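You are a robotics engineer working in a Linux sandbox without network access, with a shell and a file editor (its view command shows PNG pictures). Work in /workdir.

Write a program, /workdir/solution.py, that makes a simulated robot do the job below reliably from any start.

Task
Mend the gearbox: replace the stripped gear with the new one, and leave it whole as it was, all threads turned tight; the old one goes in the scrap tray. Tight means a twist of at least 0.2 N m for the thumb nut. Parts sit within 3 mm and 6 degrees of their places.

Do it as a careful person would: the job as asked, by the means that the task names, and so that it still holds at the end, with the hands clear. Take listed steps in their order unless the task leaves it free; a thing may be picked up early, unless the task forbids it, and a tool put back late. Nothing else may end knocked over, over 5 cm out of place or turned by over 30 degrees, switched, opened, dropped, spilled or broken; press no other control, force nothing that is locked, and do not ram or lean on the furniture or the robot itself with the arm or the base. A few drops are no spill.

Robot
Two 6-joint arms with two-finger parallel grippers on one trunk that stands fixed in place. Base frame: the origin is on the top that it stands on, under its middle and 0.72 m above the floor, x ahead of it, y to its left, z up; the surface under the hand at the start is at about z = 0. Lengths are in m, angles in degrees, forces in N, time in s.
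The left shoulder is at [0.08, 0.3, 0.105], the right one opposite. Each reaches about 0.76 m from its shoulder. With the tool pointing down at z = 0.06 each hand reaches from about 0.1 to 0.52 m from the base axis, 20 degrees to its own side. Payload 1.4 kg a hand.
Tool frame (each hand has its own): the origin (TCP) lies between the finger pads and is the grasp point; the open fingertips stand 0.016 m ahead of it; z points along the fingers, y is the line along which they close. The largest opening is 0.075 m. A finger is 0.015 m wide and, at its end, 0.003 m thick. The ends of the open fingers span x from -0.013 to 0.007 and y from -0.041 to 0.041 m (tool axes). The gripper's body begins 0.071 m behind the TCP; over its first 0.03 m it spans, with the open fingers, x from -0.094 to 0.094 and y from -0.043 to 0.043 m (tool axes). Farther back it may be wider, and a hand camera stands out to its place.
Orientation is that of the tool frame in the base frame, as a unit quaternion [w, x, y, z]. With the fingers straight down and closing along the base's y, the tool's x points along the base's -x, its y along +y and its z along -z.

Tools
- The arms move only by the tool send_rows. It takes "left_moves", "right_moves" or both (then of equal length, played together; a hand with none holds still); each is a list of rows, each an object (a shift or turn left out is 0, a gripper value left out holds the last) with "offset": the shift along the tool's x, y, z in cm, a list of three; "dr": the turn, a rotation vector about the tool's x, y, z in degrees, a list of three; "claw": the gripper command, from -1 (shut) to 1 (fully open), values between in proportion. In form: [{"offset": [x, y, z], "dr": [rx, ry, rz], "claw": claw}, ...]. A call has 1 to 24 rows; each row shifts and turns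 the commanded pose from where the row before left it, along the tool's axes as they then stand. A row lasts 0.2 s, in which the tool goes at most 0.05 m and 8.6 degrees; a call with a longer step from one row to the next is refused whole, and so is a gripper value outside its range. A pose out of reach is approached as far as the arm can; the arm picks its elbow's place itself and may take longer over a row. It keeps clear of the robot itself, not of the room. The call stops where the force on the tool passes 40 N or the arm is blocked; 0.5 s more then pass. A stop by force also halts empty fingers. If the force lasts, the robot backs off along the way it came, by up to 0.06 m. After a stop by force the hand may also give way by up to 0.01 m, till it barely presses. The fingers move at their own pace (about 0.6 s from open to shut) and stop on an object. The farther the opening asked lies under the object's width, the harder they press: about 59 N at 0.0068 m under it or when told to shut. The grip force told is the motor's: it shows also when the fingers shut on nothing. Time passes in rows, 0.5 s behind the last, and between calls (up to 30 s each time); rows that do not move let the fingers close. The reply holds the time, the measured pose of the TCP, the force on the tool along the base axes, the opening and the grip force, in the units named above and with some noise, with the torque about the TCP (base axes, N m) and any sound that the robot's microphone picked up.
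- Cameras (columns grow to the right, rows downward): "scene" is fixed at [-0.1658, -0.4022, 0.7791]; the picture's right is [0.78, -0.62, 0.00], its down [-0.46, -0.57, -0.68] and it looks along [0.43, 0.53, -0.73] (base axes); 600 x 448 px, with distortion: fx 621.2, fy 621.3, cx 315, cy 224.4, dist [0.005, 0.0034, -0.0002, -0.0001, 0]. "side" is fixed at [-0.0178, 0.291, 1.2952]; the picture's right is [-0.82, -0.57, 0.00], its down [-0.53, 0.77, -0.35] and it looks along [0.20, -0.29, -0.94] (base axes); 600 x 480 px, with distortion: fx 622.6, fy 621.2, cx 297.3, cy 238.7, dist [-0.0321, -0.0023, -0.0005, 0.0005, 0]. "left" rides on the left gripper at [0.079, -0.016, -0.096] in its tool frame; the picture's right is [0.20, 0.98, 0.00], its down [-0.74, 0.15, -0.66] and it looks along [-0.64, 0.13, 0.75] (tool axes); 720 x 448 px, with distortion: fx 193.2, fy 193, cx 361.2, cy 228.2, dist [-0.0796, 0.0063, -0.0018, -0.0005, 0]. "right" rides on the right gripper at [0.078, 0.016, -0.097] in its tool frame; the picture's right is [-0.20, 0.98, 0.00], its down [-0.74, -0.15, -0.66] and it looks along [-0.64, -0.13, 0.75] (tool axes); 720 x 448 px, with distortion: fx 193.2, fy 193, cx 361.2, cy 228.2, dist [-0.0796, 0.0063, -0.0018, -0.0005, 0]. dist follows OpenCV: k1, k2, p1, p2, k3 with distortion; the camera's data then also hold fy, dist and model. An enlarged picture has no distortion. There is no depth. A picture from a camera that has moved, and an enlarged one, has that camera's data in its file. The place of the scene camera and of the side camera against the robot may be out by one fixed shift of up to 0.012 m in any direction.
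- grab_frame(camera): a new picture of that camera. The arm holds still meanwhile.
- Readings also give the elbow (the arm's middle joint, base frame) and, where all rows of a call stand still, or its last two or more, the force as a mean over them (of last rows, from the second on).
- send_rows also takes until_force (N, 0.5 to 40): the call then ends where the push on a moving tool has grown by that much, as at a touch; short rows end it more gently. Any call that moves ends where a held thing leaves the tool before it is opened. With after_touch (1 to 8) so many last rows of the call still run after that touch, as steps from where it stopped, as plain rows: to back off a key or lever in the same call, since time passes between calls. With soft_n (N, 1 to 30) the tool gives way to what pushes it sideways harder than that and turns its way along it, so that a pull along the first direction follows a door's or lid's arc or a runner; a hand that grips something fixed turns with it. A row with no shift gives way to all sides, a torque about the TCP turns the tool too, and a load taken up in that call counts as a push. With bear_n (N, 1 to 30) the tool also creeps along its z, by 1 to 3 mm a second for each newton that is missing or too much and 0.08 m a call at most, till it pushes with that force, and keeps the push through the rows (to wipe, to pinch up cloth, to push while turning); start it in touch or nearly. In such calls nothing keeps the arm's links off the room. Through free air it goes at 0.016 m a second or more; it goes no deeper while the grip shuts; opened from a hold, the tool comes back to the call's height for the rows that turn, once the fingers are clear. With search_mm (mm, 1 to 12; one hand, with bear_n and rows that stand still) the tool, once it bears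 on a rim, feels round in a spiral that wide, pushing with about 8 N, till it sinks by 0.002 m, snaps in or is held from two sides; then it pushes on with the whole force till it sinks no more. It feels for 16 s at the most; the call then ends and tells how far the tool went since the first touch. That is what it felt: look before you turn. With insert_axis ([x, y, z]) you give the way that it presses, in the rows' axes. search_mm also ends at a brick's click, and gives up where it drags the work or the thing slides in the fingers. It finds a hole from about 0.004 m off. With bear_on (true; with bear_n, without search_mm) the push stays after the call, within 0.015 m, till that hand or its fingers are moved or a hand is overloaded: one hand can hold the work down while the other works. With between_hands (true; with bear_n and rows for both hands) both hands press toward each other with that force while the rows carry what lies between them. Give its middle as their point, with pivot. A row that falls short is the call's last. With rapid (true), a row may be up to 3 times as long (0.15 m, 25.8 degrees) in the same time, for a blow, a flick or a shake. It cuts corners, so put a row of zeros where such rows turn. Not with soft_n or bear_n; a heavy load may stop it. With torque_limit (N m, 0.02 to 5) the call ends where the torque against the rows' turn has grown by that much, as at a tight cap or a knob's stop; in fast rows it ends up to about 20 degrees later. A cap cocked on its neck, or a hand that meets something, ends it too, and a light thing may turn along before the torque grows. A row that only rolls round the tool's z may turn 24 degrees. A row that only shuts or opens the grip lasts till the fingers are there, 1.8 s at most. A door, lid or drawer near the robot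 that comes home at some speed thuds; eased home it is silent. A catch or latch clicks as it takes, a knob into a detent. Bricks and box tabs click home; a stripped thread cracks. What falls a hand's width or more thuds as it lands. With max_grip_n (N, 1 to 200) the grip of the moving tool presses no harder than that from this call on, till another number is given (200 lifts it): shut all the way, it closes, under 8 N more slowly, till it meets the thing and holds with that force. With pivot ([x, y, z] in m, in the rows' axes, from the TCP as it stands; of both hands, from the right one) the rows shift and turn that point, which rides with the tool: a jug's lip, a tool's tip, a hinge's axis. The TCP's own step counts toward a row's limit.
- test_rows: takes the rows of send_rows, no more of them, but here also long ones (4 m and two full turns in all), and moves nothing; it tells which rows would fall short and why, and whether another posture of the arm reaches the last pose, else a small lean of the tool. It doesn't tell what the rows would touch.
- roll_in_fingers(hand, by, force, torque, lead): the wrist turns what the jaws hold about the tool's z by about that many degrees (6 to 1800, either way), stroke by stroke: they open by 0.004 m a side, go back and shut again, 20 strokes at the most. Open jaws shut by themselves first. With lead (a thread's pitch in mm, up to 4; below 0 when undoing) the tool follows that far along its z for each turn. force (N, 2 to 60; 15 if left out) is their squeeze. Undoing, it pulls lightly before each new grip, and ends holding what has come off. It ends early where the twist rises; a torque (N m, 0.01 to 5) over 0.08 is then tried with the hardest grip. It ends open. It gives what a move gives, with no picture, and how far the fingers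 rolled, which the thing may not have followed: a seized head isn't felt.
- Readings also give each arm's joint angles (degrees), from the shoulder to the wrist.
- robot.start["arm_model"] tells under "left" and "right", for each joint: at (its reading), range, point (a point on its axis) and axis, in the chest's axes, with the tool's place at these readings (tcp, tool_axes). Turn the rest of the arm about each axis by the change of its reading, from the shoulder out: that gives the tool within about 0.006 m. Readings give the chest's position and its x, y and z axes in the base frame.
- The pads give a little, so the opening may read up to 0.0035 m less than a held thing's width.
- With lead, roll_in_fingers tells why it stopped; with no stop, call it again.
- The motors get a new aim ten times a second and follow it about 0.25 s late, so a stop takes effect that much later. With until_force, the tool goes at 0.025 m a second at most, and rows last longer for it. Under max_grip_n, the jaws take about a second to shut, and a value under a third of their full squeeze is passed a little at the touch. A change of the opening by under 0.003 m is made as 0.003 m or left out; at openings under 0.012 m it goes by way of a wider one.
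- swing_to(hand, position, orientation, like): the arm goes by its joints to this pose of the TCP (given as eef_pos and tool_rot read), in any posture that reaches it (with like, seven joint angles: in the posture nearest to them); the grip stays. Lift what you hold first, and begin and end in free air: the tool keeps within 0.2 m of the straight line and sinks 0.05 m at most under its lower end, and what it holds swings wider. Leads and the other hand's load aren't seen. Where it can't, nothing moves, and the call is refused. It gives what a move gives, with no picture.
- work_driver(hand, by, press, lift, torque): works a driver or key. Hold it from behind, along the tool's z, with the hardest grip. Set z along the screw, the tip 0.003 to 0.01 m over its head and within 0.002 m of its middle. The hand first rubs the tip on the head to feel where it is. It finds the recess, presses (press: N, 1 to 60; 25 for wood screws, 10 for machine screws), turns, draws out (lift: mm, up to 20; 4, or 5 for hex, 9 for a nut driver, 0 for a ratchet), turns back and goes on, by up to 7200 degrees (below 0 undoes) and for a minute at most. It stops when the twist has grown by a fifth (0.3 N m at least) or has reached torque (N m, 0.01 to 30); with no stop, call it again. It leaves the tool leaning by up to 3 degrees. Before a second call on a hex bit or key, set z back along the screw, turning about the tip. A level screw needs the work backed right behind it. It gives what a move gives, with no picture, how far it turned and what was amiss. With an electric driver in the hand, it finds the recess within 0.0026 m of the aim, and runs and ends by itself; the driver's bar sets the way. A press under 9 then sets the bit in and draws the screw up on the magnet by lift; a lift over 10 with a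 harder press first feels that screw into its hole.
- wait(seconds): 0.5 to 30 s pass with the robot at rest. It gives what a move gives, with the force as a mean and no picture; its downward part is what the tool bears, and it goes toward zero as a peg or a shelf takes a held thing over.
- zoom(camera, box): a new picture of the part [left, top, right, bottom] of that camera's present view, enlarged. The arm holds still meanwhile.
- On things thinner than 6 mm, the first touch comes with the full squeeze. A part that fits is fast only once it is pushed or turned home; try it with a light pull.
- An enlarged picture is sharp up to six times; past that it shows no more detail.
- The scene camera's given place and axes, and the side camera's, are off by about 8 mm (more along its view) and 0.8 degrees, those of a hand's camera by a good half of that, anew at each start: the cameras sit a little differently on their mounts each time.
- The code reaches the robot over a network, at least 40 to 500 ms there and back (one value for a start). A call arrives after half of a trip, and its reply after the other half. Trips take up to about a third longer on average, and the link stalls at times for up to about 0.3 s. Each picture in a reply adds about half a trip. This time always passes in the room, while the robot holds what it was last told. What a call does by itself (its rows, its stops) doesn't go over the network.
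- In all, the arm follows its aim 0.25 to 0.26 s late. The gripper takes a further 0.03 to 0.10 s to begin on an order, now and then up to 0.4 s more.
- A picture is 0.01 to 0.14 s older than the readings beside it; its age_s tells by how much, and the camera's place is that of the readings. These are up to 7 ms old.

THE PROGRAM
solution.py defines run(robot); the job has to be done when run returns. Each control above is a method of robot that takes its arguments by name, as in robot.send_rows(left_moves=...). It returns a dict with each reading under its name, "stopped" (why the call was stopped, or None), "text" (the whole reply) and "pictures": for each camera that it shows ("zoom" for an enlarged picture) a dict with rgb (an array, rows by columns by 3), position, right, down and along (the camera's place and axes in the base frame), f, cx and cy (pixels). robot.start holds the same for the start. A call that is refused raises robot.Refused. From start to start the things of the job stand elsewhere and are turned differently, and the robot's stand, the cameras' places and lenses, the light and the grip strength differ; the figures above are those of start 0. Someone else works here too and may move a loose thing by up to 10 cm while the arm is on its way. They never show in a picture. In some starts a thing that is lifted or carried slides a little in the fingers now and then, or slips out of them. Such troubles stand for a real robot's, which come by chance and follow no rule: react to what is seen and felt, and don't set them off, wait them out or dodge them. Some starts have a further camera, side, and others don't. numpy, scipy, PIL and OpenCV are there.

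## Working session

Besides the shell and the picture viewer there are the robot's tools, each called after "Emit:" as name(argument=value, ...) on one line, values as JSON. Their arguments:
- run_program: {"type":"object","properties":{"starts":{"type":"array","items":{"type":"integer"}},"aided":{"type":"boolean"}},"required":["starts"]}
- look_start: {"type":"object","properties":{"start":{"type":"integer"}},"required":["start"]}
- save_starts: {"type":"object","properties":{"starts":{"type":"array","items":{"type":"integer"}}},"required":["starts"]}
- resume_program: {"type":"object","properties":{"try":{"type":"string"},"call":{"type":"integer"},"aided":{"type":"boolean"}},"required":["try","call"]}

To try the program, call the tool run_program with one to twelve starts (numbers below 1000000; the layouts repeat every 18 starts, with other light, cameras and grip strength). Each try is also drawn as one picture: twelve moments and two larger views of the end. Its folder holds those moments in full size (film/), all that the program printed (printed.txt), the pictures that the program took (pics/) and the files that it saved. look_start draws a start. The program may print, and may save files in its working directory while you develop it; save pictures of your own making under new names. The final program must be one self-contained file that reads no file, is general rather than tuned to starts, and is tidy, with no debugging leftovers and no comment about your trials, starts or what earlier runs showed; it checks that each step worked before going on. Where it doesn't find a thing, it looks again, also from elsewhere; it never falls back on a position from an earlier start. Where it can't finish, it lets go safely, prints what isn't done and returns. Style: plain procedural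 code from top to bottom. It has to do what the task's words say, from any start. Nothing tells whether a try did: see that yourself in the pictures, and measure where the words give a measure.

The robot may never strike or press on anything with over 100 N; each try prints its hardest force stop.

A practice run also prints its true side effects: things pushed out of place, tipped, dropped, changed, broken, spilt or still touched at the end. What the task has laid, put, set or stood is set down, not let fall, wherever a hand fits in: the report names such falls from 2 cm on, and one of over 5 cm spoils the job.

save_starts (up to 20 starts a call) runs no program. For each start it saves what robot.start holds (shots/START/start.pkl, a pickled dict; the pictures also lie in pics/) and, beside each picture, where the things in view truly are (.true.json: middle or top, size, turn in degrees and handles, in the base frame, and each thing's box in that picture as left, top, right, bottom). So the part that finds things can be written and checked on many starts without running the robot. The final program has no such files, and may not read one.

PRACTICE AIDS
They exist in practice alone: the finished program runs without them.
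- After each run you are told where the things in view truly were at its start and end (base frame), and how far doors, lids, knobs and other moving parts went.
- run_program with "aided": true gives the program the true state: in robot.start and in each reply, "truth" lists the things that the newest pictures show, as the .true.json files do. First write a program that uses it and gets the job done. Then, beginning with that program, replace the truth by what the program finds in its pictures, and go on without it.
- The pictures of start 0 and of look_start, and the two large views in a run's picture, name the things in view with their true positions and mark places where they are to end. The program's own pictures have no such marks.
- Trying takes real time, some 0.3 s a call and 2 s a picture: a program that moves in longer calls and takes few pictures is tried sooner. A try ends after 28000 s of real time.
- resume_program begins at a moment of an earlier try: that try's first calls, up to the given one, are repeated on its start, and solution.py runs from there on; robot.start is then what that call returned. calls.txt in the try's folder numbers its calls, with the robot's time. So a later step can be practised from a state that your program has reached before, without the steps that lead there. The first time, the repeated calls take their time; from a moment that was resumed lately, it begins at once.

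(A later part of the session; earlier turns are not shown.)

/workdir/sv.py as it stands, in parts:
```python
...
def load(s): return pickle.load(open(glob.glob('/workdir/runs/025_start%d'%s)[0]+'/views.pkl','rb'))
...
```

View /workdir/v/m.png

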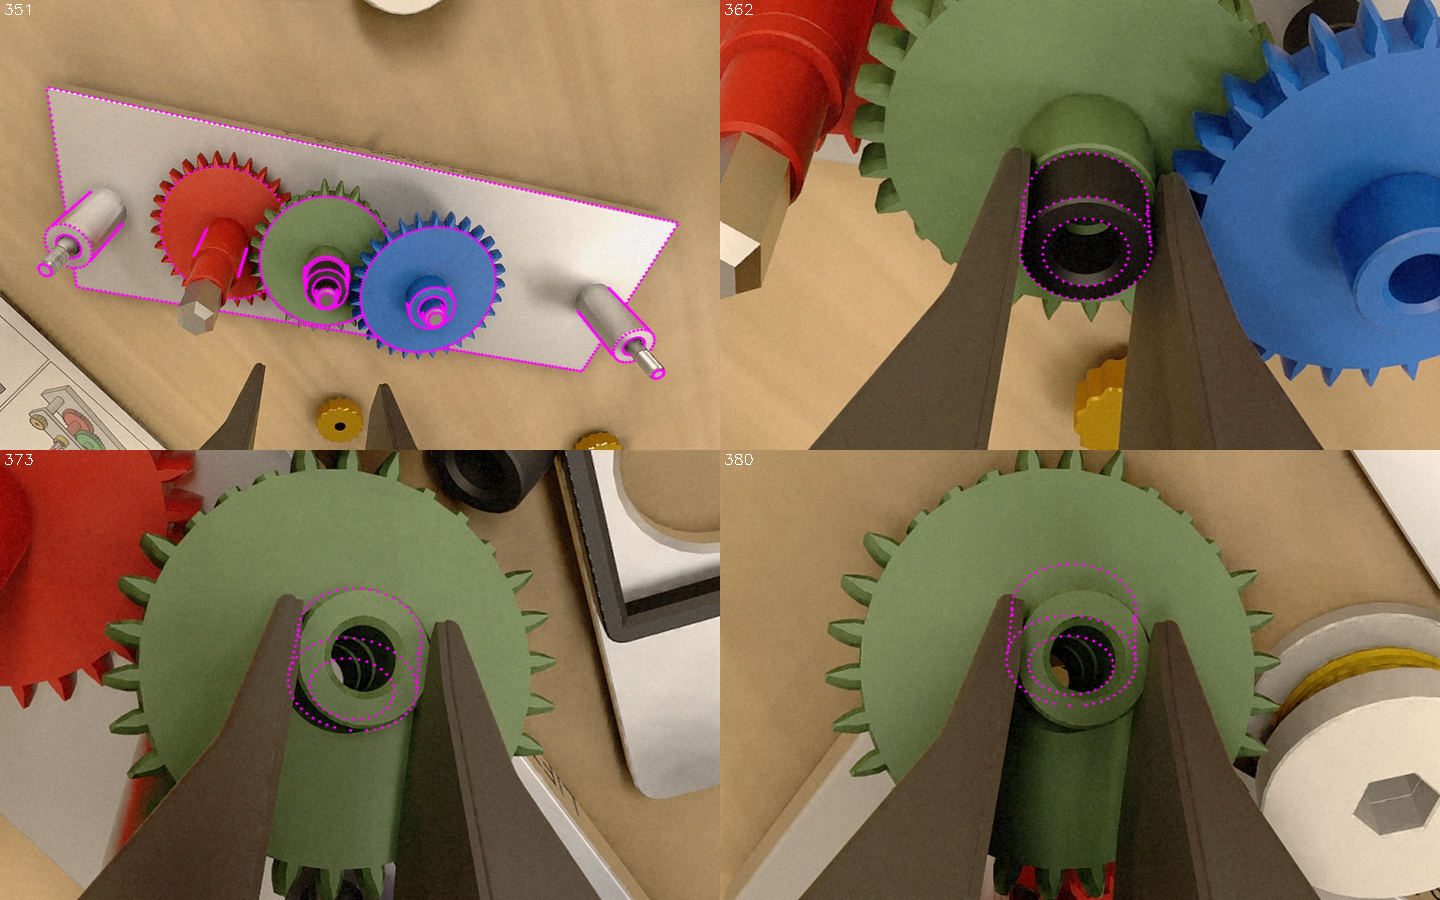

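```bash
cd /workdir; cat > /tmp/op.py <<'E'
import pickle,glob,re,numpy as np,sys,collections
O=collections.defaultdict(list)
for d in sorted(glob.glob('/workdir/runs/032*')+glob.glob('/workdir/runs/036*')):
    try: L=pickle.load(open(d+'/log.pkl','rb'))
    except Exception: continue
    seen=set()
    for e in L:
        if str(e.get('fit','')).startswith('look_in_hand'):
            name=e['fit'].split(':')[1]
            a=[a for a in e['arms'].values() if a['holds']][0]
            k=(name,round(a['opening']*1e3))
            if k not in seen: seen.add(k); O[name].append('%s:%.1f'%(d[-2:],a['opening']*1e3))
for k,v in O.items(): print(k,' '.join(v))
E
python3 /tmp/op.py; grep -h 'reach spacer 0 ' runs/03[26]*/trace.txt | cut -c1-70 | head -40 | awk '{printf "%s ", $0; if(NR%2==0) print ""}'
```

```text
spool 72:41.0 73:41.4 77:41.4 78:41.5 79:41.0 80:41.4 81:41.0 82:41.1 83:40.9 84:41.1 85:41.4 86:41.2 87:41.3 88:40.9 89:41.4 90:41.3 91:41.4 92:41.3 93:40.9
motor 72:33.3 73:33.1 77:33.1 78:33.2 79:33.2 80:33.0 81:33.1 82:33.0 83:32.9 84:33.0 85:33.0 87:33.1 88:33.2 89:33.0 90:32.9 91:33.2 92:33.1 93:32.9
collar 72:23.0 73:23.0 77:23.2 78:22.9 79:23.0 81:22.6 82:23.1 83:22.7 84:22.8 85:23.1 87:22.7 88:22.9 89:23.1 90:22.7 91:23.1 92:22.7 93:22.7
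nut by the motor 72:26.7 72:26.5 73:26.4 73:27.0 77:27.0 78:26.7 79:26.6 81:26.5 82:26.9 83:26.8 84:26.7 85:26.4 85:26.6 87:26.2 88:26.4 88:26.6 89:26.6 90:26.6 91:26.4 91:26.8 92:26.5 92:26.9 93:26.5 93:26.6
nut by the spool 72:27.0 72:26.5 73:26.8 77:26.6 78:27.0 78:26.4 79:27.0 81:26.5 81:26.9 83:26.6 84:26.7 85:26.8 87:26.9 88:26.8 89:26.6 90:26.9 91:26.6 92:26.7 93:26.6
cover 72:47.8 73:47.7 77:47.9 78:47.7 79:47.8 81:48.0 83:47.5 84:47.7 85:47.7 87:47.7 88:47.7 89:47.7 90:47.9 91:47.7 92:47.7 93:47.5
spacer 72:14.7 73:14.8 77:14.8 78:14.9 79:14.8 81:14.8 83:14.8 84:14.7 85:14.7 87:16.6 88:14.7 89:16.7 90:14.7 91:14.7 92:14.9 93:14.8
blue gear 72:16.8 73:16.9 77:16.7 78:16.7 81:16.8 83:16.7 84:16.8 85:16.7 88:16.7 90:16.8 91:16.9 92:16.7 93:16.7
stripped gear 72:16.8 73:16.7 77:16.7 78:17.0 81:16.8 83:16.7 84:16.8 85:16.9 88:16.9 90:16.8 91:16.7 92:16.9 93:16.9
new gear 72:16.8 73:16.7 77:16.7 78:17.0 81:16.8 83:16.9 84:16.8 85:16.7 88:16.7 90:16.8 91:16.7 92:16.8 93:16.9
[354 607s] reach spacer 0 [ 0.7   1.42  0.39  0.07  0.22 -0.07] [503 823s] reach spacer 0 [ 0.54  1.8   0.37  0.29  0.01 -0.1 ] 
[320 567s] reach spacer 0 [ 0.38  1.33  0.08 -0.05 -0.03  0.05] [449 744s] reach spacer 0 [ 0.29  1.46 -0.14  0.02  0.03  0.01] 
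[423 720s] reach spacer 0 [ 0.19  1.12 -1.57  0.02  0.17 -0.03] [565 925s] reach spacer 0 [ 0.12 -0.43 -0.45  0.05 -0.25 -0.19] 
[341 734s] reach spacer 0 [ 1.36  0.69 -3.1  -0.63  0.11  0.08] [343 736s] reach spacer 0 [ 1.49 -0.96 -1.42 -0.29  0.28 -0.5 ] 
[477 966s] reach spacer 0 [ 0.1   0.48 -1.   -0.15  0.08  0.03] [341 567s] reach spacer 0 [-0.22  0.97 -0.26 -0.25  0.14 -0.05] 
[343 665s] reach spacer 0 [ 1.6   0.47 -0.95  0.06  0.17 -0.05] [480 878s] reach spacer 0 [-0.08  0.73 -0.2  -0.06 -0.08  0.2 ] 
[333 550s] reach spacer 0 [-0.53  0.06 -0.53 -0.13  0.21  0.07] [479 760s] reach spacer 0 [ 0.67 -0.67 -0.28 -0.12  0.18 -0.12] 
[352 673s] reach spacer 0 [-0.38 -0.79 -0.69  0.17 -0.01  0.15] [485 874s] reach spacer 0 [ 0.41 -0.62  0.01 -0.16 -0.07 -0.04] 
[346 580s] reach spacer 0 [-0.38 -0.3  -2.6  -0.38 -0.1  -0.06] [488 764s] reach spacer 0 [ 1.74  1.42  0.58 -0.27  0.07 -0.1 ] 
[356 701s] reach spacer 0 [-1.38  1.52  0.39 -0.4  -0.28 -0.09] [342 601s] reach spacer 0 [ 1.15  0.39 -0.16 -0.31  0.31 -0.03] 
[498 797s] reach spacer 0 [-0.65  0.61  1.   -0.27  0.04 -0.03] [350 606s] reach spacer 0 [ 0.9   0.96  0.95 -0.17  0.12 -0.06] 
[413 674s] reach spacer 0 [ 0.4  -1.74 -0.11  0.33  0.12  0.51] [471 737s] reach spacer 0 [ 0.46 -1.81  1.08  0.38  0.03  0.47] 
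[363 719s] reach spacer 0 [ 0.91  0.53 -0.8   0.11  0.01  0.04] [522 979s] reach spacer 0 [-0.19 -0.68  0.08  0.04  0.24 -0.19] 
[335 611s] reach spacer 0 [ 1.09  1.3   0.1  -0.23  0.6  -0.37] [471 790s] reach spacer 0 [-1.56  0.23 -0.06  0.01 -0.26 -0.12] 
[343 686s] reach spacer 0 [ 1.7  -0.62  1.1  -0.04  0.16 -0.23] [483 897s] reach spacer 0 [-1.81 -0.33  0.14  0.02 -0.17 -0.2 ] 
[347 670s] reach spacer 0 [-0.72 -0.5  -0.44 -0.11 -0.04  0.47] [512 923s] reach spacer 0 [-0.76  0.63 -0.02 -0.33 -0.25 -0.09] 
```

```bash
cd /workdir; python3 - <<'E'
import pickle,numpy as np
L=pickle.load(open('/workdir/runs/036_start87/log.pkl','rb'))
for e in L:
    if 'reply' in e and 353<=e['n']<=362:
        r=e['reply']
        print(e['n'],e['call'],r.get('left_eef_pos'),r.get('left_opening'),r.get('left_gripper_force'),r.get('left_contact_force'),[(t['name'],t['centre'][2]) for t in r.get('truth') or [] if t['name'] in('spacer','stripped gear','blue gear') and e['call']=='zoom'])
E
grep 'locate_camera' runs/036_start87/trace.txt | head; python3 show.py 036_start87 356
```

```text
353 zoom None None None None [('spacer', 0.019), ('blue gear', 0.04), ('spacer', 0.05), ('stripped gear', 0.03)]
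354 send_rows [0.3085, 0.1885, 0.082] 0.0338 0.1 [-0.9, 0.7, 0.1] []
355 send_rows [0.3092, 0.188, 0.0612] 0.0338 0.0 [0.3, 0.4, 0.9] []
356 zoom None None None None [('spacer', 0.019), ('blue gear', 0.04), ('spacer', 0.05), ('stripped gear', 0.03)]
357 send_rows [0.3076, 0.1851, 0.0603] 0.0338 0.1 [1.7, 0.5, 1.6] []
358 send_rows [0.3078, 0.185, 0.0603] 0.0166 59.8 [-0.4, 1.4, 0.7] []
359 send_rows [0.3073, 0.1848, 0.0682] 0.0166 60.0 [-0.5, 1.7, -2.9] []
360 send_rows [0.3079, 0.1849, 0.0778] 0.0166 59.8 [0.0, 0.8, -2.4] []
361 send_rows [0.308, 0.185, 0.087] 0.0166 60.2 [0.0, 1.0, -2.4] []
362 zoom None None None None [('spacer', 0.019), ('blue gear', 0.063), ('spacer', 0.076), ('stripped gear', 0.056)]
[4 5s]   fit locate_camera p4 share 0.48 good 71 [-9.69  1.62  4.14 -0.44  0.15  0.23]
[6 7s]   fit locate_camera p6 share 0.85 good 125 [-2.42 -0.56  5.95  0.62 -0.09 -0.25]
[9 10s]   fit locate_camera p9 share 0.42 good 60 [-2.23 -5.41 -4.66  0.17 -0.34 -0.2 ]
[11 12s]   fit locate_camera p11 share 0.47 good 69 [-8.4   6.25 10.94 -0.72  0.45  0.16]
[14 16s]   fit locate_camera p14 share 0.56 good 82 [-9.59  1.62  4.05 -0.48  0.14  0.27]
[16 18s]   fit locate_camera p16 share 0.80 good 115 [-2.2  -0.61  5.63  0.67 -0.12 -0.18]
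[20 23s]   fit locate_camera p20 share 0.89 good 131 [ 1.98  0.62 -6.22  0.34 -0.03 -0.02]
[22 25s]   fit locate_camera p22 share 0.77 good 114 [0.21 0.12 0.08 0.14 0.01 0.04]
```

```bash
cd /workdir; python3 show.py 036_start87 4 6 11 14; grep -h 'locate_camera' runs/03[26]*/trace.txt | cut -c1-110 | awk '{printf "%s | ", substr($0, index($0,"share")); if(NR%2==0) print ""}'
```

```text
share 0.89 good 132 [ 1.77  0.28  3.95 -0.01  0.12 -0.01] | share 0.84 good 125 [ 0.07 -0.01  0.14 -0.16 -0.04 -0.05] | 
share 0.88 good 130 [ 3.54  0.5  -1.01  0.05 -0.41 -0.01] | share 0.85 good 125 [ 0.38  0.16 -0.42  0.07 -0.24 -0.02] | 
share 0.92 good 136 [-6.49 -0.23  2.6  -0.29 -0.1   0.1 ] | share 0.87 good 129 [ 0.55 -0.09 -0.42 -0.15 -0.08 -0.02] | 
share 0.90 good 133 [-2.58  2.68  1.95  0.22  0.23 -0.15] | share 0.85 good 125 [ 0.4   0.14 -0.24  0.05  0.03 -0.02] | 
share 0.89 good 132 [-4.47 -1.95 -0.28 -0.25  0.21  0.22] | share 0.84 good 124 [ 0.58 -0.08 -0.55 -0.07 -0.11  0.  ] | 
share 0.91 good 135 [-6.01  2.93  3.61  0.65  0.2  -0.68] | share 0.88 good 130 [ 0.44  0.01 -0.38 -0.03  0.   -0.16] | 
share 0.91 good 135 [-2.8  -0.46 -0.37  0.05  0.09  0.12] | share 0.84 good 124 [-0.24  0.13  0.73 -0.11  0.02  0.  ] | 
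share 0.90 good 133 [-4.14  0.75 -4.37  0.09 -0.06 -0.24] | share 0.83 good 121 [-0.23 -0.08  0.72  0.04 -0.09 -0.05] | 
share 0.91 good 134 [-0.46  2.83 -3.13  0.13  0.31 -0.21] | share 0.80 good 103 [ 0.37 -0.17 -0.31 -0.2  -0.02  0.03] | 
share 0.88 good 129 [ 2.66 -7.4   4.11  0.28  0.23 -0.26] | share 0.83 good 92 [ 0.6   0.26 -0.63  0.14 -0.01 -0.04] | 
share 0.90 good 133 [-2.69  4.68  6.56 -0.2   0.1  -0.06] | share 0.83 good 101 [ 0.16 -0.1  -0.06 -0.18 -0.12  0.  ] | 
share 0.90 good 127 [  3.37  -1.28 -11.66  -0.12   0.1   -0.12] | share 0.76 good 100 [ 0.24  0.04 -0.02  0.04 -0.05 -0.17] | 
share 0.91 good 134 [-2.91 -0.67 -0.72 -0.31 -0.08  0.38] | share 0.84 good 124 [ 0.53 -0.   -0.44 -0.07 -0.11  0.08] | 
share 0.86 good 127 [ 3.63 -2.27 -0.32  0.37  0.72 -0.13] | share 0.75 good 100 [ 0.25  0.17 -0.06  0.17  0.13 -0.1 ] | 
share 0.90 good 131 [ 3.62  1.18 -3.73  0.02  0.16  0.09] | share 0.81 good 118 [ 0.28 -0.01 -0.1  -0.17 -0.07 -0.06] | 
share 0.88 good 128 [-1.94  3.1  -3.44  0.23 -0.01 -0.19] | share 0.84 good 123 [ 0.45  0.13 -0.41  0.02 -0.17  0.  ] | 
share 0.90 good 133 [-3.43  1.05  4.3  -0.09 -0.02 -0.17] | share 0.84 good 123 [ 0.23 -0.11 -0.01 -0.29 -0.06 -0.18] | 
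share 0.92 good 136 [-3.91 -1.43  2.01  0.32  0.17 -0.15] | share 0.79 good 106 [ 0.24  0.11 -0.05  0.14 -0.06 -0.04] | 
share 0.91 good 134 [-2.48  0.58  0.26  0.46  0.39 -0.31] | share 0.85 good 125 [ 0.47 -0.12 -0.31 -0.2   0.02 -0.12] | 
share 0.91 good 134 [ 1.07 -0.37 -1.73 -0.16 -0.02  0.06] | share 0.83 good 122 [ 0.37  0.1  -0.34  0.12 -0.1   0.01] | 
share 0.91 good 134 [-1.43  1.24 -4.48 -0.37  0.1   0.17] | share 0.84 good 124 [-0.12  0.05  0.6  -0.2   0.02 -0.07] | 
share 0.92 good 134 [-1.6  -4.46 -4.13  0.38 -0.27 -0.14] | share 0.81 good 99 [ 0.43  0.23 -0.57  0.11 -0.21 -0.04] | 
share 0.91 good 134 [-3.    1.95 -0.94 -0.26 -0.03  0.09] | share 0.83 good 123 [-0.18  0.05  0.6  -0.21 -0.03 -0.08] | 
share 0.86 good 124 [-0.12  4.56 -6.48 -0.02 -0.18  0.1 ] | share 0.81 good 115 [ 0.49  0.09 -0.44  0.01 -0.26 -0.01] | 
share 0.91 good 134 [-5.36  0.92  8.38  0.11  0.35  0.04] | share 0.85 good 125 [-0.12  0.08  0.68 -0.1   0.11  0.02] | 
share 0.89 good 126 [ 7.67 -0.34 -9.16  0.53  0.18 -0.57] | share 0.83 good 120 [ 0.14  0.01  0.11  0.08  0.06 -0.09] | 
share 0.48 good 71 [-9.69  1.62  4.14 -0.44  0.15  0.23] | share 0.85 good 125 [-2.42 -0.56  5.95  0.62 -0.09 -0.25] | 
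share 0.42 good 60 [-2.23 -5.41 -4.66  0.17 -0.34 -0.2 ] | share 0.47 good 69 [-8.4   6.25 10.94 -0.72  0.45  0.16] | 
share 0.56 good 82 [-9.59  1.62  4.05 -0.48  0.14  0.27] | share 0.80 good 115 [-2.2  -0.61  5.63  0.67 -0.12 -0.18] | 
share 0.89 good 131 [ 1.98  0.62 -6.22  0.34 -0.03 -0.02] | share 0.77 good 114 [0.21 0.12 0.08 0.14 0.01 0.04] | 
share 0.90 good 133 [-7.37  3.53  7.41  0.03  0.04  0.24] | share 0.83 good 99 [ 0.33 -0.03 -0.27 -0.07 -0.11  0.02] | 
share 0.90 good 133 [-3.64 -2.2   5.78 -0.02 -0.03  0.04] | share 0.79 good 100 [ 0.05  0.05  0.24  0.15 -0.12  0.04] | 
share 0.87 good 126 [ 5.16 -4.34 -3.96 -0.08  0.21  0.23] | share 0.85 good 123 [ 0.2   0.01 -0.09  0.01 -0.    0.04] | 
share 0.90 good 132 [-3.46 -2.11  0.42 -0.23  0.17  0.17] | share 0.77 good 105 [ 0.01  0.03  0.46  0.12  0.08 -0.11] | 
share 0.90 good 133 [-3.77  1.47 -0.08 -0.12 -0.37  0.04] | share 0.79 good 105 [-0.15  0.12  0.67 -0.18 -0.15 -0.05] | 
share 0.91 good 134 [-0.51 -0.3  -0.77 -0.3  -0.18  0.01] | share 0.78 good 102 [ 0.16  0.03 -0.05  0.01 -0.14 -0.13] | 
share 0.92 good 135 [-4.8   4.57  1.3   0.17 -0.23 -0.11] | share 0.83 good 99 [ 0.2  -0.08 -0.24 -0.1  -0.17  0.03] | 
share 0.86 good 127 [-5.9   0.01 -1.33  0.34  0.15 -0.29] | share 0.87 good 128 [-0.02 -0.02  0.74 -0.    0.13 -0.15] | 
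share 0.90 good 132 [-4.48  6.43 -4.38  0.    0.07 -0.04] | share 0.83 good 95 [ 0.46 -0.18 -0.41 -0.14 -0.14  0.  ] | 
share 0.91 good 134 [-2.65 -5.52  0.31  0.03  0.25 -0.03] | share 0.84 good 98 [ 0.47  0.25 -0.5   0.14 -0.05  0.  ] | 
share 0.92 good 134 [-5.28 -3.96 -3.13  0.21 -0.06 -0.15] | share 0.86 good 124 [ 0.39 -0.11 -0.37 -0.1  -0.12 -0.1 ] | 
share 0.90 good 133 [-2.85  2.65  3.85 -0.4   0.15  0.05] | share 0.87 good 128 [ 0.63  0.12 -0.65 -0.04 -0.08 -0.09] | 
```

View /workdir/v/m.png

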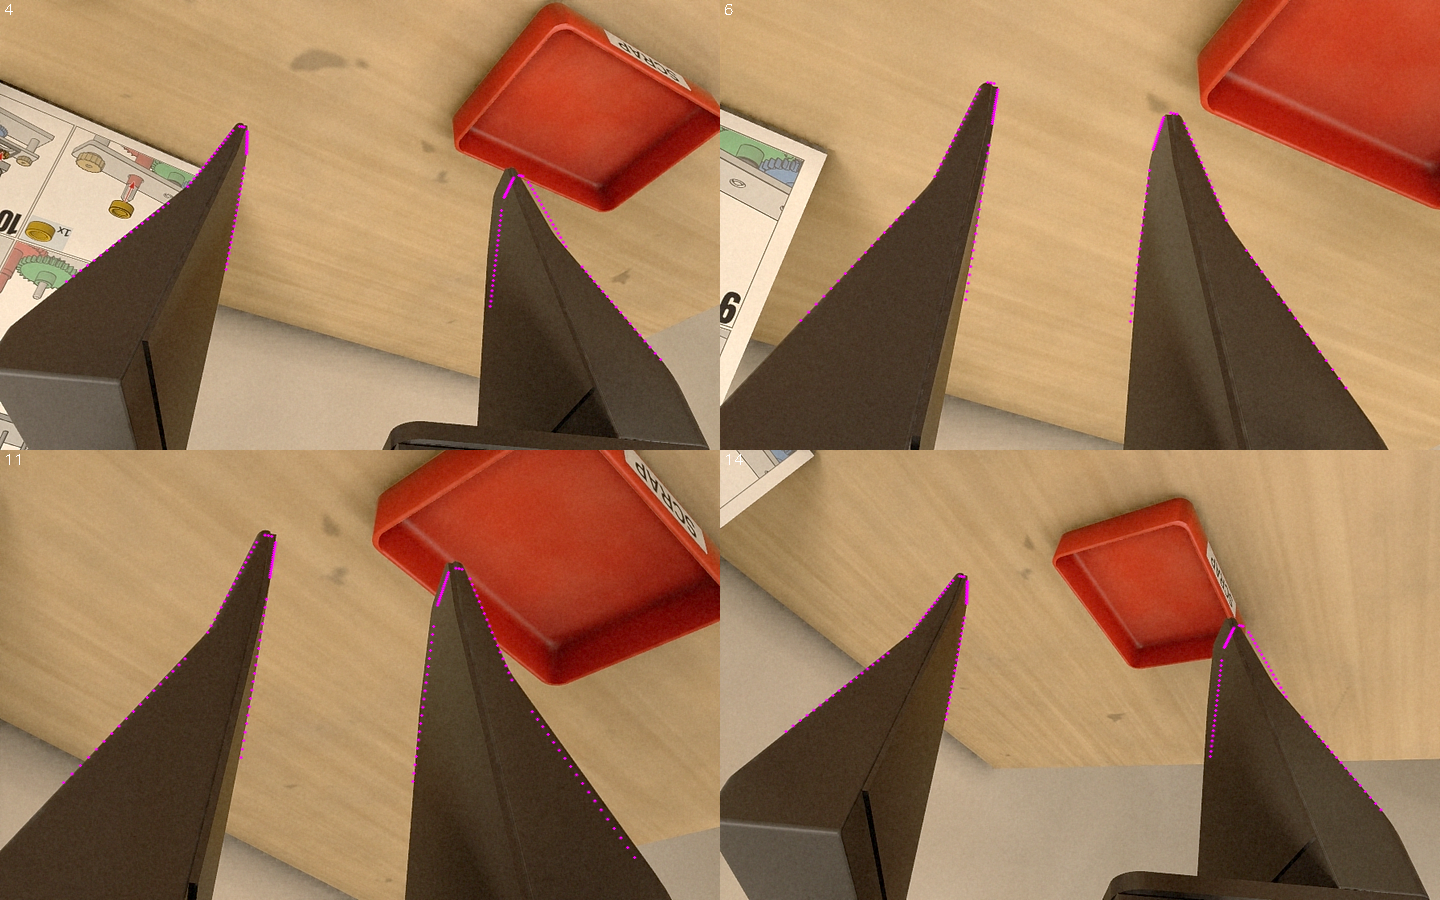

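```bash
cd /workdir && wc -l src/*.py && ls
```

```text
  132 src/a_geom.py
   82 src/b_shapes.py
   95 src/c_parts.py
  149 src/d_vision.py
  103 src/da_colour.py
  449 src/e_arm.py
  243 src/f_plan.py
  153 src/fa_find.py
  224 src/g_work.py
  198 src/h_fit.py
  132 src/j_main.py
 1960 total
X3.pkl
__pycache__
an.py
an2.py
build.sh
bundle.py
bundle2.py
bundleE.pkl
dev
draw.py
ed.py
exp_base.py
fing.pkl
fing.py
jumps.py
kin.py
kp.py
lay.py
lows.py
model0.py
model_p.json
model_t.txt
mont.py
old
phase.py
pics
plansim.py
plot.py
probe2.pkl
runs
rz.py
shots
show.py
slips.py
solution.py
src
st.sh
start0
sv.py
t1.py
t2.py
t3.py
tab.py
tr.sh
tt.py
v
vis.py
```

```bash
cd /workdir && cat src/a_geom.py src/b_shapes.py src/c_parts.py
```

```text
"""Mends the winch gearbox: strips it down, swaps the green gear and builds it up again.

Every hand camera is first located against its own fingers. Edge models of the parts are then
fitted to its pictures, which gives the true place of the hand against the gearbox and of the
part in the hand. Model sizes are in mm, everything else is in m and radians.
"""
import itertools

import cv2
import numpy as np
from scipy.spatial import ConvexHull, cKDTree
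from scipy.spatial.transform import Rotation

MM = 0.001
DEG = np.pi / 180
HANDS = ('left', 'right')
JOINTS = [0, 1, 3, 4, 5, 6]
EYE = np.eye(4)


# ---------------------------------------------------------------- poses and arm kinematics

def turn(vector):
    return cv2.Rodrigues(np.array(vector, float))[0]


def pose(R, p):
    T = np.eye(4)
    T[:3, :3] = R
    T[:3, 3] = p
    return T


def shift(x=0., y=0., z=0., yaw=0.):
    return pose(turn([0, 0, yaw]), [x, y, z])


def inv(T):
    return pose(T[:3, :3].T, -T[:3, :3].T @ T[:3, 3])


def apply(T, points):
    return np.asarray(points) @ T[:3, :3].T + T[:3, 3]


def twist(v):
    return pose(turn(v[3:]), v[:3])


def untwist(T):
    return np.r_[T[:3, 3], Rotation.from_matrix(T[:3, :3]).as_rotvec()]


def yaw_of(T):
    return np.arctan2(T[1, 0] - T[0, 1], T[0, 0] + T[1, 1])


def tilt_of(T):
    return np.arccos(np.clip(T[2, 2], -1, 1))


def wrap(angle, period=2 * np.pi):
    return (angle + period / 2) % period - period / 2


def raised(T, height):
    return shift(z=height) @ T


def pointing_down(x, y, z, yaw=0., pitch=0.):
    """Tool pose; at yaw 0 the camera is on the robot's side, and pitch leans the fingers away from it."""
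    return pose(turn([0, 0, yaw]) @ turn([0, np.pi - pitch, 0]), [x, y, z])


def forward(arm, q):
    """Tool poses and Jacobians for rows of joint angles."""
    R = np.tile(np.eye(3), (len(q), 1, 1))
    p = np.zeros((len(q), 3))
    axes, points = [], []
    for i in range(6):
        axis, point = arm['axis'][i], arm['point'][i]
        K = np.cross(np.eye(3), axis)
        angle = (q[:, i] - arm['at'][i])[:, None, None]
        axes.append(R @ axis)
        points.append(R @ point + p)
        R = R @ (np.eye(3) + np.sin(angle) * K + (1 - np.cos(angle)) * (K @ K))
        p = points[-1] - R @ point
    T = np.tile(EYE, (len(q), 1, 1))
    T[:, :3, :3] = R @ arm['tool'][:3, :3]
    T[:, :3, 3] = R @ arm['tool'][:3, 3] + p
    axes, points = np.stack(axes, 2), np.stack(points, 2)
    return T, np.concatenate([np.cross(axes, T[:, :3, 3, None] - points, axis=1), axes], 1)


def tool_at(arm, q):
    return forward(arm, q[None])[0][0]


def pose_errors(goals, T):
    spin = Rotation.from_matrix(goals[:, :3, :3] @ T[:, :3, :3].transpose(0, 2, 1)).as_rotvec()
    return np.c_[goals[:, :3, 3] - T[:, :3, 3], spin]


def inverse(arm, goals, seed=None, margin=DEG):
    """True joint angles for tool poses. At a joint's end the orientation gives way, not the place."""
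    goals = np.asarray(goals)
    low = arm['range'][:, 0] + arm['offset'] + margin
    high = arm['range'][:, 1] + arm['offset'] - margin
    if seed is None:
        away = goals[:, :2, 3] - 0.044 * goals[:, :2, 0] - arm['point'][0, :2]
        bearing = np.arctan2(away[:, 1], away[:, 0])
        roll = wrap(np.arctan2(-goals[:, 0, 1], goals[:, 1, 1]) - bearing)
        seed = np.tile(np.array([0, 20, 90, 70, 90, 0]) * DEG, (len(goals), 1))
        seed[:, 0] = bearing * np.sign(arm['axis'][0, 2])
        seed[:, 5] = roll * np.sign(arm['axis'][5, 2])
    q = np.clip(np.broadcast_to(seed, (len(goals), 6)), low, high)
    weight = np.array([1, 1, 1, .02, .02, .02])
    for _ in range(25):
        T, J = forward(arm, q)
        error = pose_errors(goals, T) * weight
        J = J * weight[:, None]
        free = np.ones(q.shape, bool)
        for _ in range(2):
            A = J * free[:, None]
            At = A.transpose(0, 2, 1)
            step = np.linalg.solve(At @ A + 1e-6 * np.eye(6), At @ error[..., None])[..., 0]
            free &= ~((q <= low) & (step < 0) | (q >= high) & (step > 0))
        largest = np.abs(step).max(1, keepdims=True)
        q = np.clip(q + step * np.minimum(1, .3 / (largest + 1e-12)), low, high)
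        if largest.max() < 1e-5:
            break
    return q, pose_errors(goals, forward(arm, q)[0])


# ---------------------------------------------------------------- shapes
# A shape is a list of features: edges (points and directions), cylinder flanks and convex solids.

def circle(r, z, x=0., count=24, phase=0.):
    angle = phase + np.arange(count) * 2 * np.pi / count
    return np.c_[x + r * np.cos(angle), r * np.sin(angle), np.full(count, z)]


def line(corners, step=2., closed=False):
    corners = np.asarray(corners, float)
    if closed:
        corners = np.vstack([corners, corners[:1]])
    points, directions = [], []
    for a, b in zip(corners[:-1], corners[1:]):
        length = np.linalg.norm(b - a)
        count = max(1, round(length / step))
        points.append(a + (b - a) * ((np.arange(count) + .5) / count)[:, None])
        directions.append(np.tile((b - a) / length, (count, 1)))
    return {'points': np.vstack(points) * MM, 'directions': np.vstack(directions)}


def ring(r, z, x=0., count=48):
    points = circle(r, z, count=count)
    return {'points': (points + [x, 0, 0]) * MM, 'directions': np.cross([0, 0, 1], points) / r}


def frame(a, b, z, x=0., cut=0., step=2.):
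    edge = line([[a, b, z], [-a, b, z], [-a, -b, z], [a, -b, z]], step, True)
    keep = (np.abs(edge['points'][:, :2]) < np.array([a - cut, b - cut]) * MM).any(1)
    return {'points': edge['points'][keep] + [x * MM, 0, 0], 'directions': edge['directions'][keep]}


def flank(r, z0, z1, x=0.):
    return {'flank': np.array([r, z0, z1, x]) * MM}


def solid(corners):
    corners = np.asarray(corners, float) * MM
    return {'planes': np.unique(ConvexHull(corners).equations.round(7), axis=0)}


def drum(r, z0, z1, x=0.):
    feature = solid(np.vstack([circle(r - .15, z0 + .15, x), circle(r - .15, z1 - .15, x)]))
    levels = np.linspace(z0, z1, 2 + int((z1 - z0) / 10))
    feature['skin'] = np.vstack([circle(r, z, x, int(6 + r)) for z in levels]) * MM
    return feature


def slab(a, b, z0, z1, x=0.):
    feature = solid([[x + i * (a - .15), j * (b - .15), z]
                     for i in (-1, 1) for j in (-1, 1) for z in (z0 + .15, z1 - .15)])
    feature['skin'] = frame(a, b, z1, x, step=6.)['points']
    return feature


def on_finger(side, opening, points):
    return [[x, side * (opening / 2 / MM + y), z] for x, y, z in points]


def finger_shape(opening):
    """The edges of the finger ends that the hand camera sees."""
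    outline = (((-2.5, 0, 16), (5.5, 0, 16)), ((7, .5, 15.2), (7, 2.2, 15.2)), ((-5, 0, 14.3), (-25, 0, -7.5)),
               ((7, 2.95, 13.5), (7, 7.6, -12)), ((7.3, 9.3, -17), (7.7, 19.5, -41.7)))
    core = [(x, y, z) for z, back, thick in ((15, -3, 2), (-12, -28, 7)) for x in (back, 6.6) for y in (.3, thick)]
    shape = []
    for side in (-1, 1):
        shape += [line(on_finger(side, opening, edge), .5 if edge[0][2] > 15 else 1.5) for edge in outline]
        shape.append(solid(on_finger(side, opening, core)))
    return shape


def hand_shape(opening, grow=0.):
    """Solids of the fingers and of the gripper's body."""
    shape = [slab(52, 60, -230, -71, -42)]
    for side in (-1, 1):
        for levels in (((16 + grow, -4, 3), (-13, -30, 8)), ((-13, -30, 8), (-71, -82, 32))):
            corners = [(x, y, z) for z, back, thick in levels
                       for x in (back - grow, 7.5 + grow) for y in (-grow, thick + grow)]
            shape.append(solid(on_finger(side, opening, corners)))
    return shape


# ---------------------------------------------------------------- the parts
# The gearbox's x axis runs from the motor to the spool; each part's origin is the middle of its foot.

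X_NUT, X_MOTOR, X_BLUE, X_GREEN, X_RED = 112., -67., -24.5, 18., 60.5


def toothed(profile, count, z, step):
    """An outline that repeats a profile of (angle in degrees, radius) count times."""
    corners = [[r * np.cos(a), r * np.sin(a), z] for k in range(count)
               for a, r in ((angle * DEG + 2 * np.pi * k / count, r) for angle, r in profile)]
    return line(corners, step, True)


BASE = [frame(129.6, 39.6, 14.3), slab(130, 40, 0, 14),
        ring(27.6, 23.1, X_RED, 72), drum(27.3, 14, 22.4, X_RED), flank(8.8, 26, 53, X_RED),
        drum(8.9, 22, 55, X_RED), drum(7.3, 55, 74.5, X_RED), drum(5.8, 75, 93, X_RED),
        ring(8, 24.2, X_BLUE, 24), drum(8, 14, 24, X_BLUE)]
for x_pin in (-X_NUT, X_NUT):
    BASE += [flank(8, 16, 54, x_pin), ring(7.9, 56.7, x_pin, 32), ring(4.2, 56.7, x_pin, 24),
             ring(2, 76.7, x_pin, 16), drum(7.9, 14, 56, x_pin), drum(2.7, 56, 76, x_pin)]
for x_pin in (X_BLUE, X_GREEN):
    BASE += [ring(3, 63.7, x_pin, 20), ring(4.1, 62.1, x_pin, 24), flank(4, 26, 60, x_pin),
             drum(4, 14, 62.4, x_pin)]
SHAFT_HEX = [line(circle(4.2, 94.5, count=6), 1., True), line(circle(6.3, 92, count=6), 1., True)]
SHAFT_HEX += [line([corner, corner + [0, 0, 14]], 1.5) for corner in circle(6.3, 77, count=6)]

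COVER = [frame(127.8, 23.7, 7.4, cut=4.6), frame(127.9, 24.1, 0.9, cut=4.6), slab(128, 24, 0.4, 7.2),
         frame(23.5, 23.5, 14.1, X_MOTOR, 3), frame(23.4, 23.4, 7.4, X_MOTOR, 3),
         slab(22.6, 22.6, 7, 13.8, X_MOTOR), ring(8.7, 7.5, X_RED, 32),
         ring(5.5, 7.5, X_BLUE, 24), ring(5.5, 7.5, X_GREEN, 24)]
SPOOL = [ring(21, 25.7, count=64), ring(21.1, 18.6), ring(21.1, 0.6), drum(21, 19, 25.4), drum(21, 0.5, 3.5),
         drum(17, 3.5, 19)]
SPOOL_HEX = [line(circle(6.8, 25.7, count=6), 1., True)]
MOTOR = [ring(16.6, 93.1), flank(17.1, 50, 91), ring(17.1, 85.8), ring(17.1, 75.1), ring(17.1, 57.4),
         drum(16.6, 47, 92.8), drum(17, 47, 92), slab(18.4, 18.4, 29.5, 46.3), drum(3, 11, 29), drum(12, 0, 11)]
MOTOR_BLOCK = [frame(18.8, 18.8, 46.3, cut=2, step=2.5), frame(18.6, 18.6, 29.5, cut=2, step=1.2)]
MOTOR_BLOCK += [line([[x, y, 31], [x, y, 45]], 1.2) for x in (-18.6, 18.6) for y in (-18.6, 18.6)]
COLLAR = [ring(11.9, 10), ring(11.8, 0.7), ring(8.4, 10.5), flank(11.8, 1.5, 9), drum(11.9, 0.8, 9.9)]
SPACER = [ring(8.1, 9.7), ring(8.1, 0.4), ring(5.3, 10.3, count=32), flank(8, 1.5, 9), drum(7.9, 0.7, 10.2)]
NUT = [ring(3.4, 14.5, count=24), drum(12.2, 3, 13.9)]
NUT_LOBES = [toothed(((0, 13.6), (7, 12.4), (15.5, 12.4)), 16, 14.5, 1.2)]
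GEAR = [ring(9, 30.8), ring(5.3, 31.4, count=32), flank(8.8, 21, 30), ring(27.6, 19.3, count=120),
        drum(8.9, 19, 30.8), drum(27.3, 10, 18.8), drum(14, 0, 10)]

TRAY = np.vstack([frame(75, 55, z, step=8.)['points'] for z in (10, 30)])
LEAFLET = np.array([[x, y, z] for z in np.linspace(0, .265, 19) for x in np.linspace(-.21, .21, 22)
                    for y in ([.4 * z, .193 - .33 * z] if abs(x) > .2 else [.4 * z])])


def part_kind(body, detail, period, seat, entry, width, tip, height, radius, weight, free=True):
    """detail: edges that repeat every period degrees; seat: x and z in the gearbox; entry: height of its
    foot when it comes clear; width and tip: where it is gripped; free: any turn about z will do."""
    return {'body': body, 'detail': detail, 'period': period * DEG, 'seat': shift(seat[0] * MM, 0, seat[1] * MM),
            'entry': entry * MM, 'width': width * MM, 'tip': tip * MM, 'height': height * MM,
            'radius': radius * MM, 'weight': weight, 'free': free}


KINDS = {
    'spool': part_kind(SPOOL, SPOOL_HEX, 60, (X_RED, 75), 94.5, 42, 9, 26, 21, .3, False),
    'motor': part_kind(MOTOR, MOTOR_BLOCK, 90, (X_MOTOR, 34), 70, 34, 58, 96, 27, 2.6, False),
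    'collar': part_kind(COLLAR, [], 360, (X_RED, 63), 94.5, 24, 3, 10, 12, .1),
    'nut by the motor': part_kind(NUT, NUT_LOBES, 22.5, (-X_NUT, 63), 77, 27.5, 8, 14, 14, .4),
    'nut by the spool': part_kind(NUT, NUT_LOBES, 22.5, (X_NUT, 63), 77, 27.5, 5, 14, 14, .4),
    'cover': part_kind(COVER, [], 360, (0, 56), 94.5, 48, 1, 14, 130, 1.9, False),
    'spacer': part_kind(SPACER, [], 360, (X_GREEN, 45), 64, 16, 3, 10, 8, 0),
    'blue gear': part_kind(GEAR, [], 360, (X_BLUE, 24), 64, 18, 23, 31, 32, .3),
    'stripped gear': part_kind(GEAR, [], 360, (X_GREEN, 14), 64, 18, 23, 31, 32, .3),
    'new gear': part_kind(GEAR, [], 360, (X_GREEN, 14), 64, 18, 23, 31, 32, .3),
}
NUTS = ('nut by the motor', 'nut by the spool')
SNAPPING = ('motor', 'spool')


def seated(shape, seat):
    """A part's shape in the gearbox's frame."""
    move = seat[:3, 3]
    moved = []
    for feature in shape:
        feature = dict(feature)
        for key in ('points', 'skin'):
            if key in feature:
                feature[key] = feature[key] + move
        if 'flank' in feature:
            feature['flank'] = feature['flank'] + [0, move[2], move[2], move[0]]
        if 'planes' in feature:
            planes = feature['planes']
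            feature['planes'] = np.c_[planes[:, :3], planes[:, 3] - planes[:, :3] @ move]
        moved.append(feature)
    return moved


def skin_of(shape):
    return np.vstack([feature['skin'] for feature in shape if 'skin' in feature])
```

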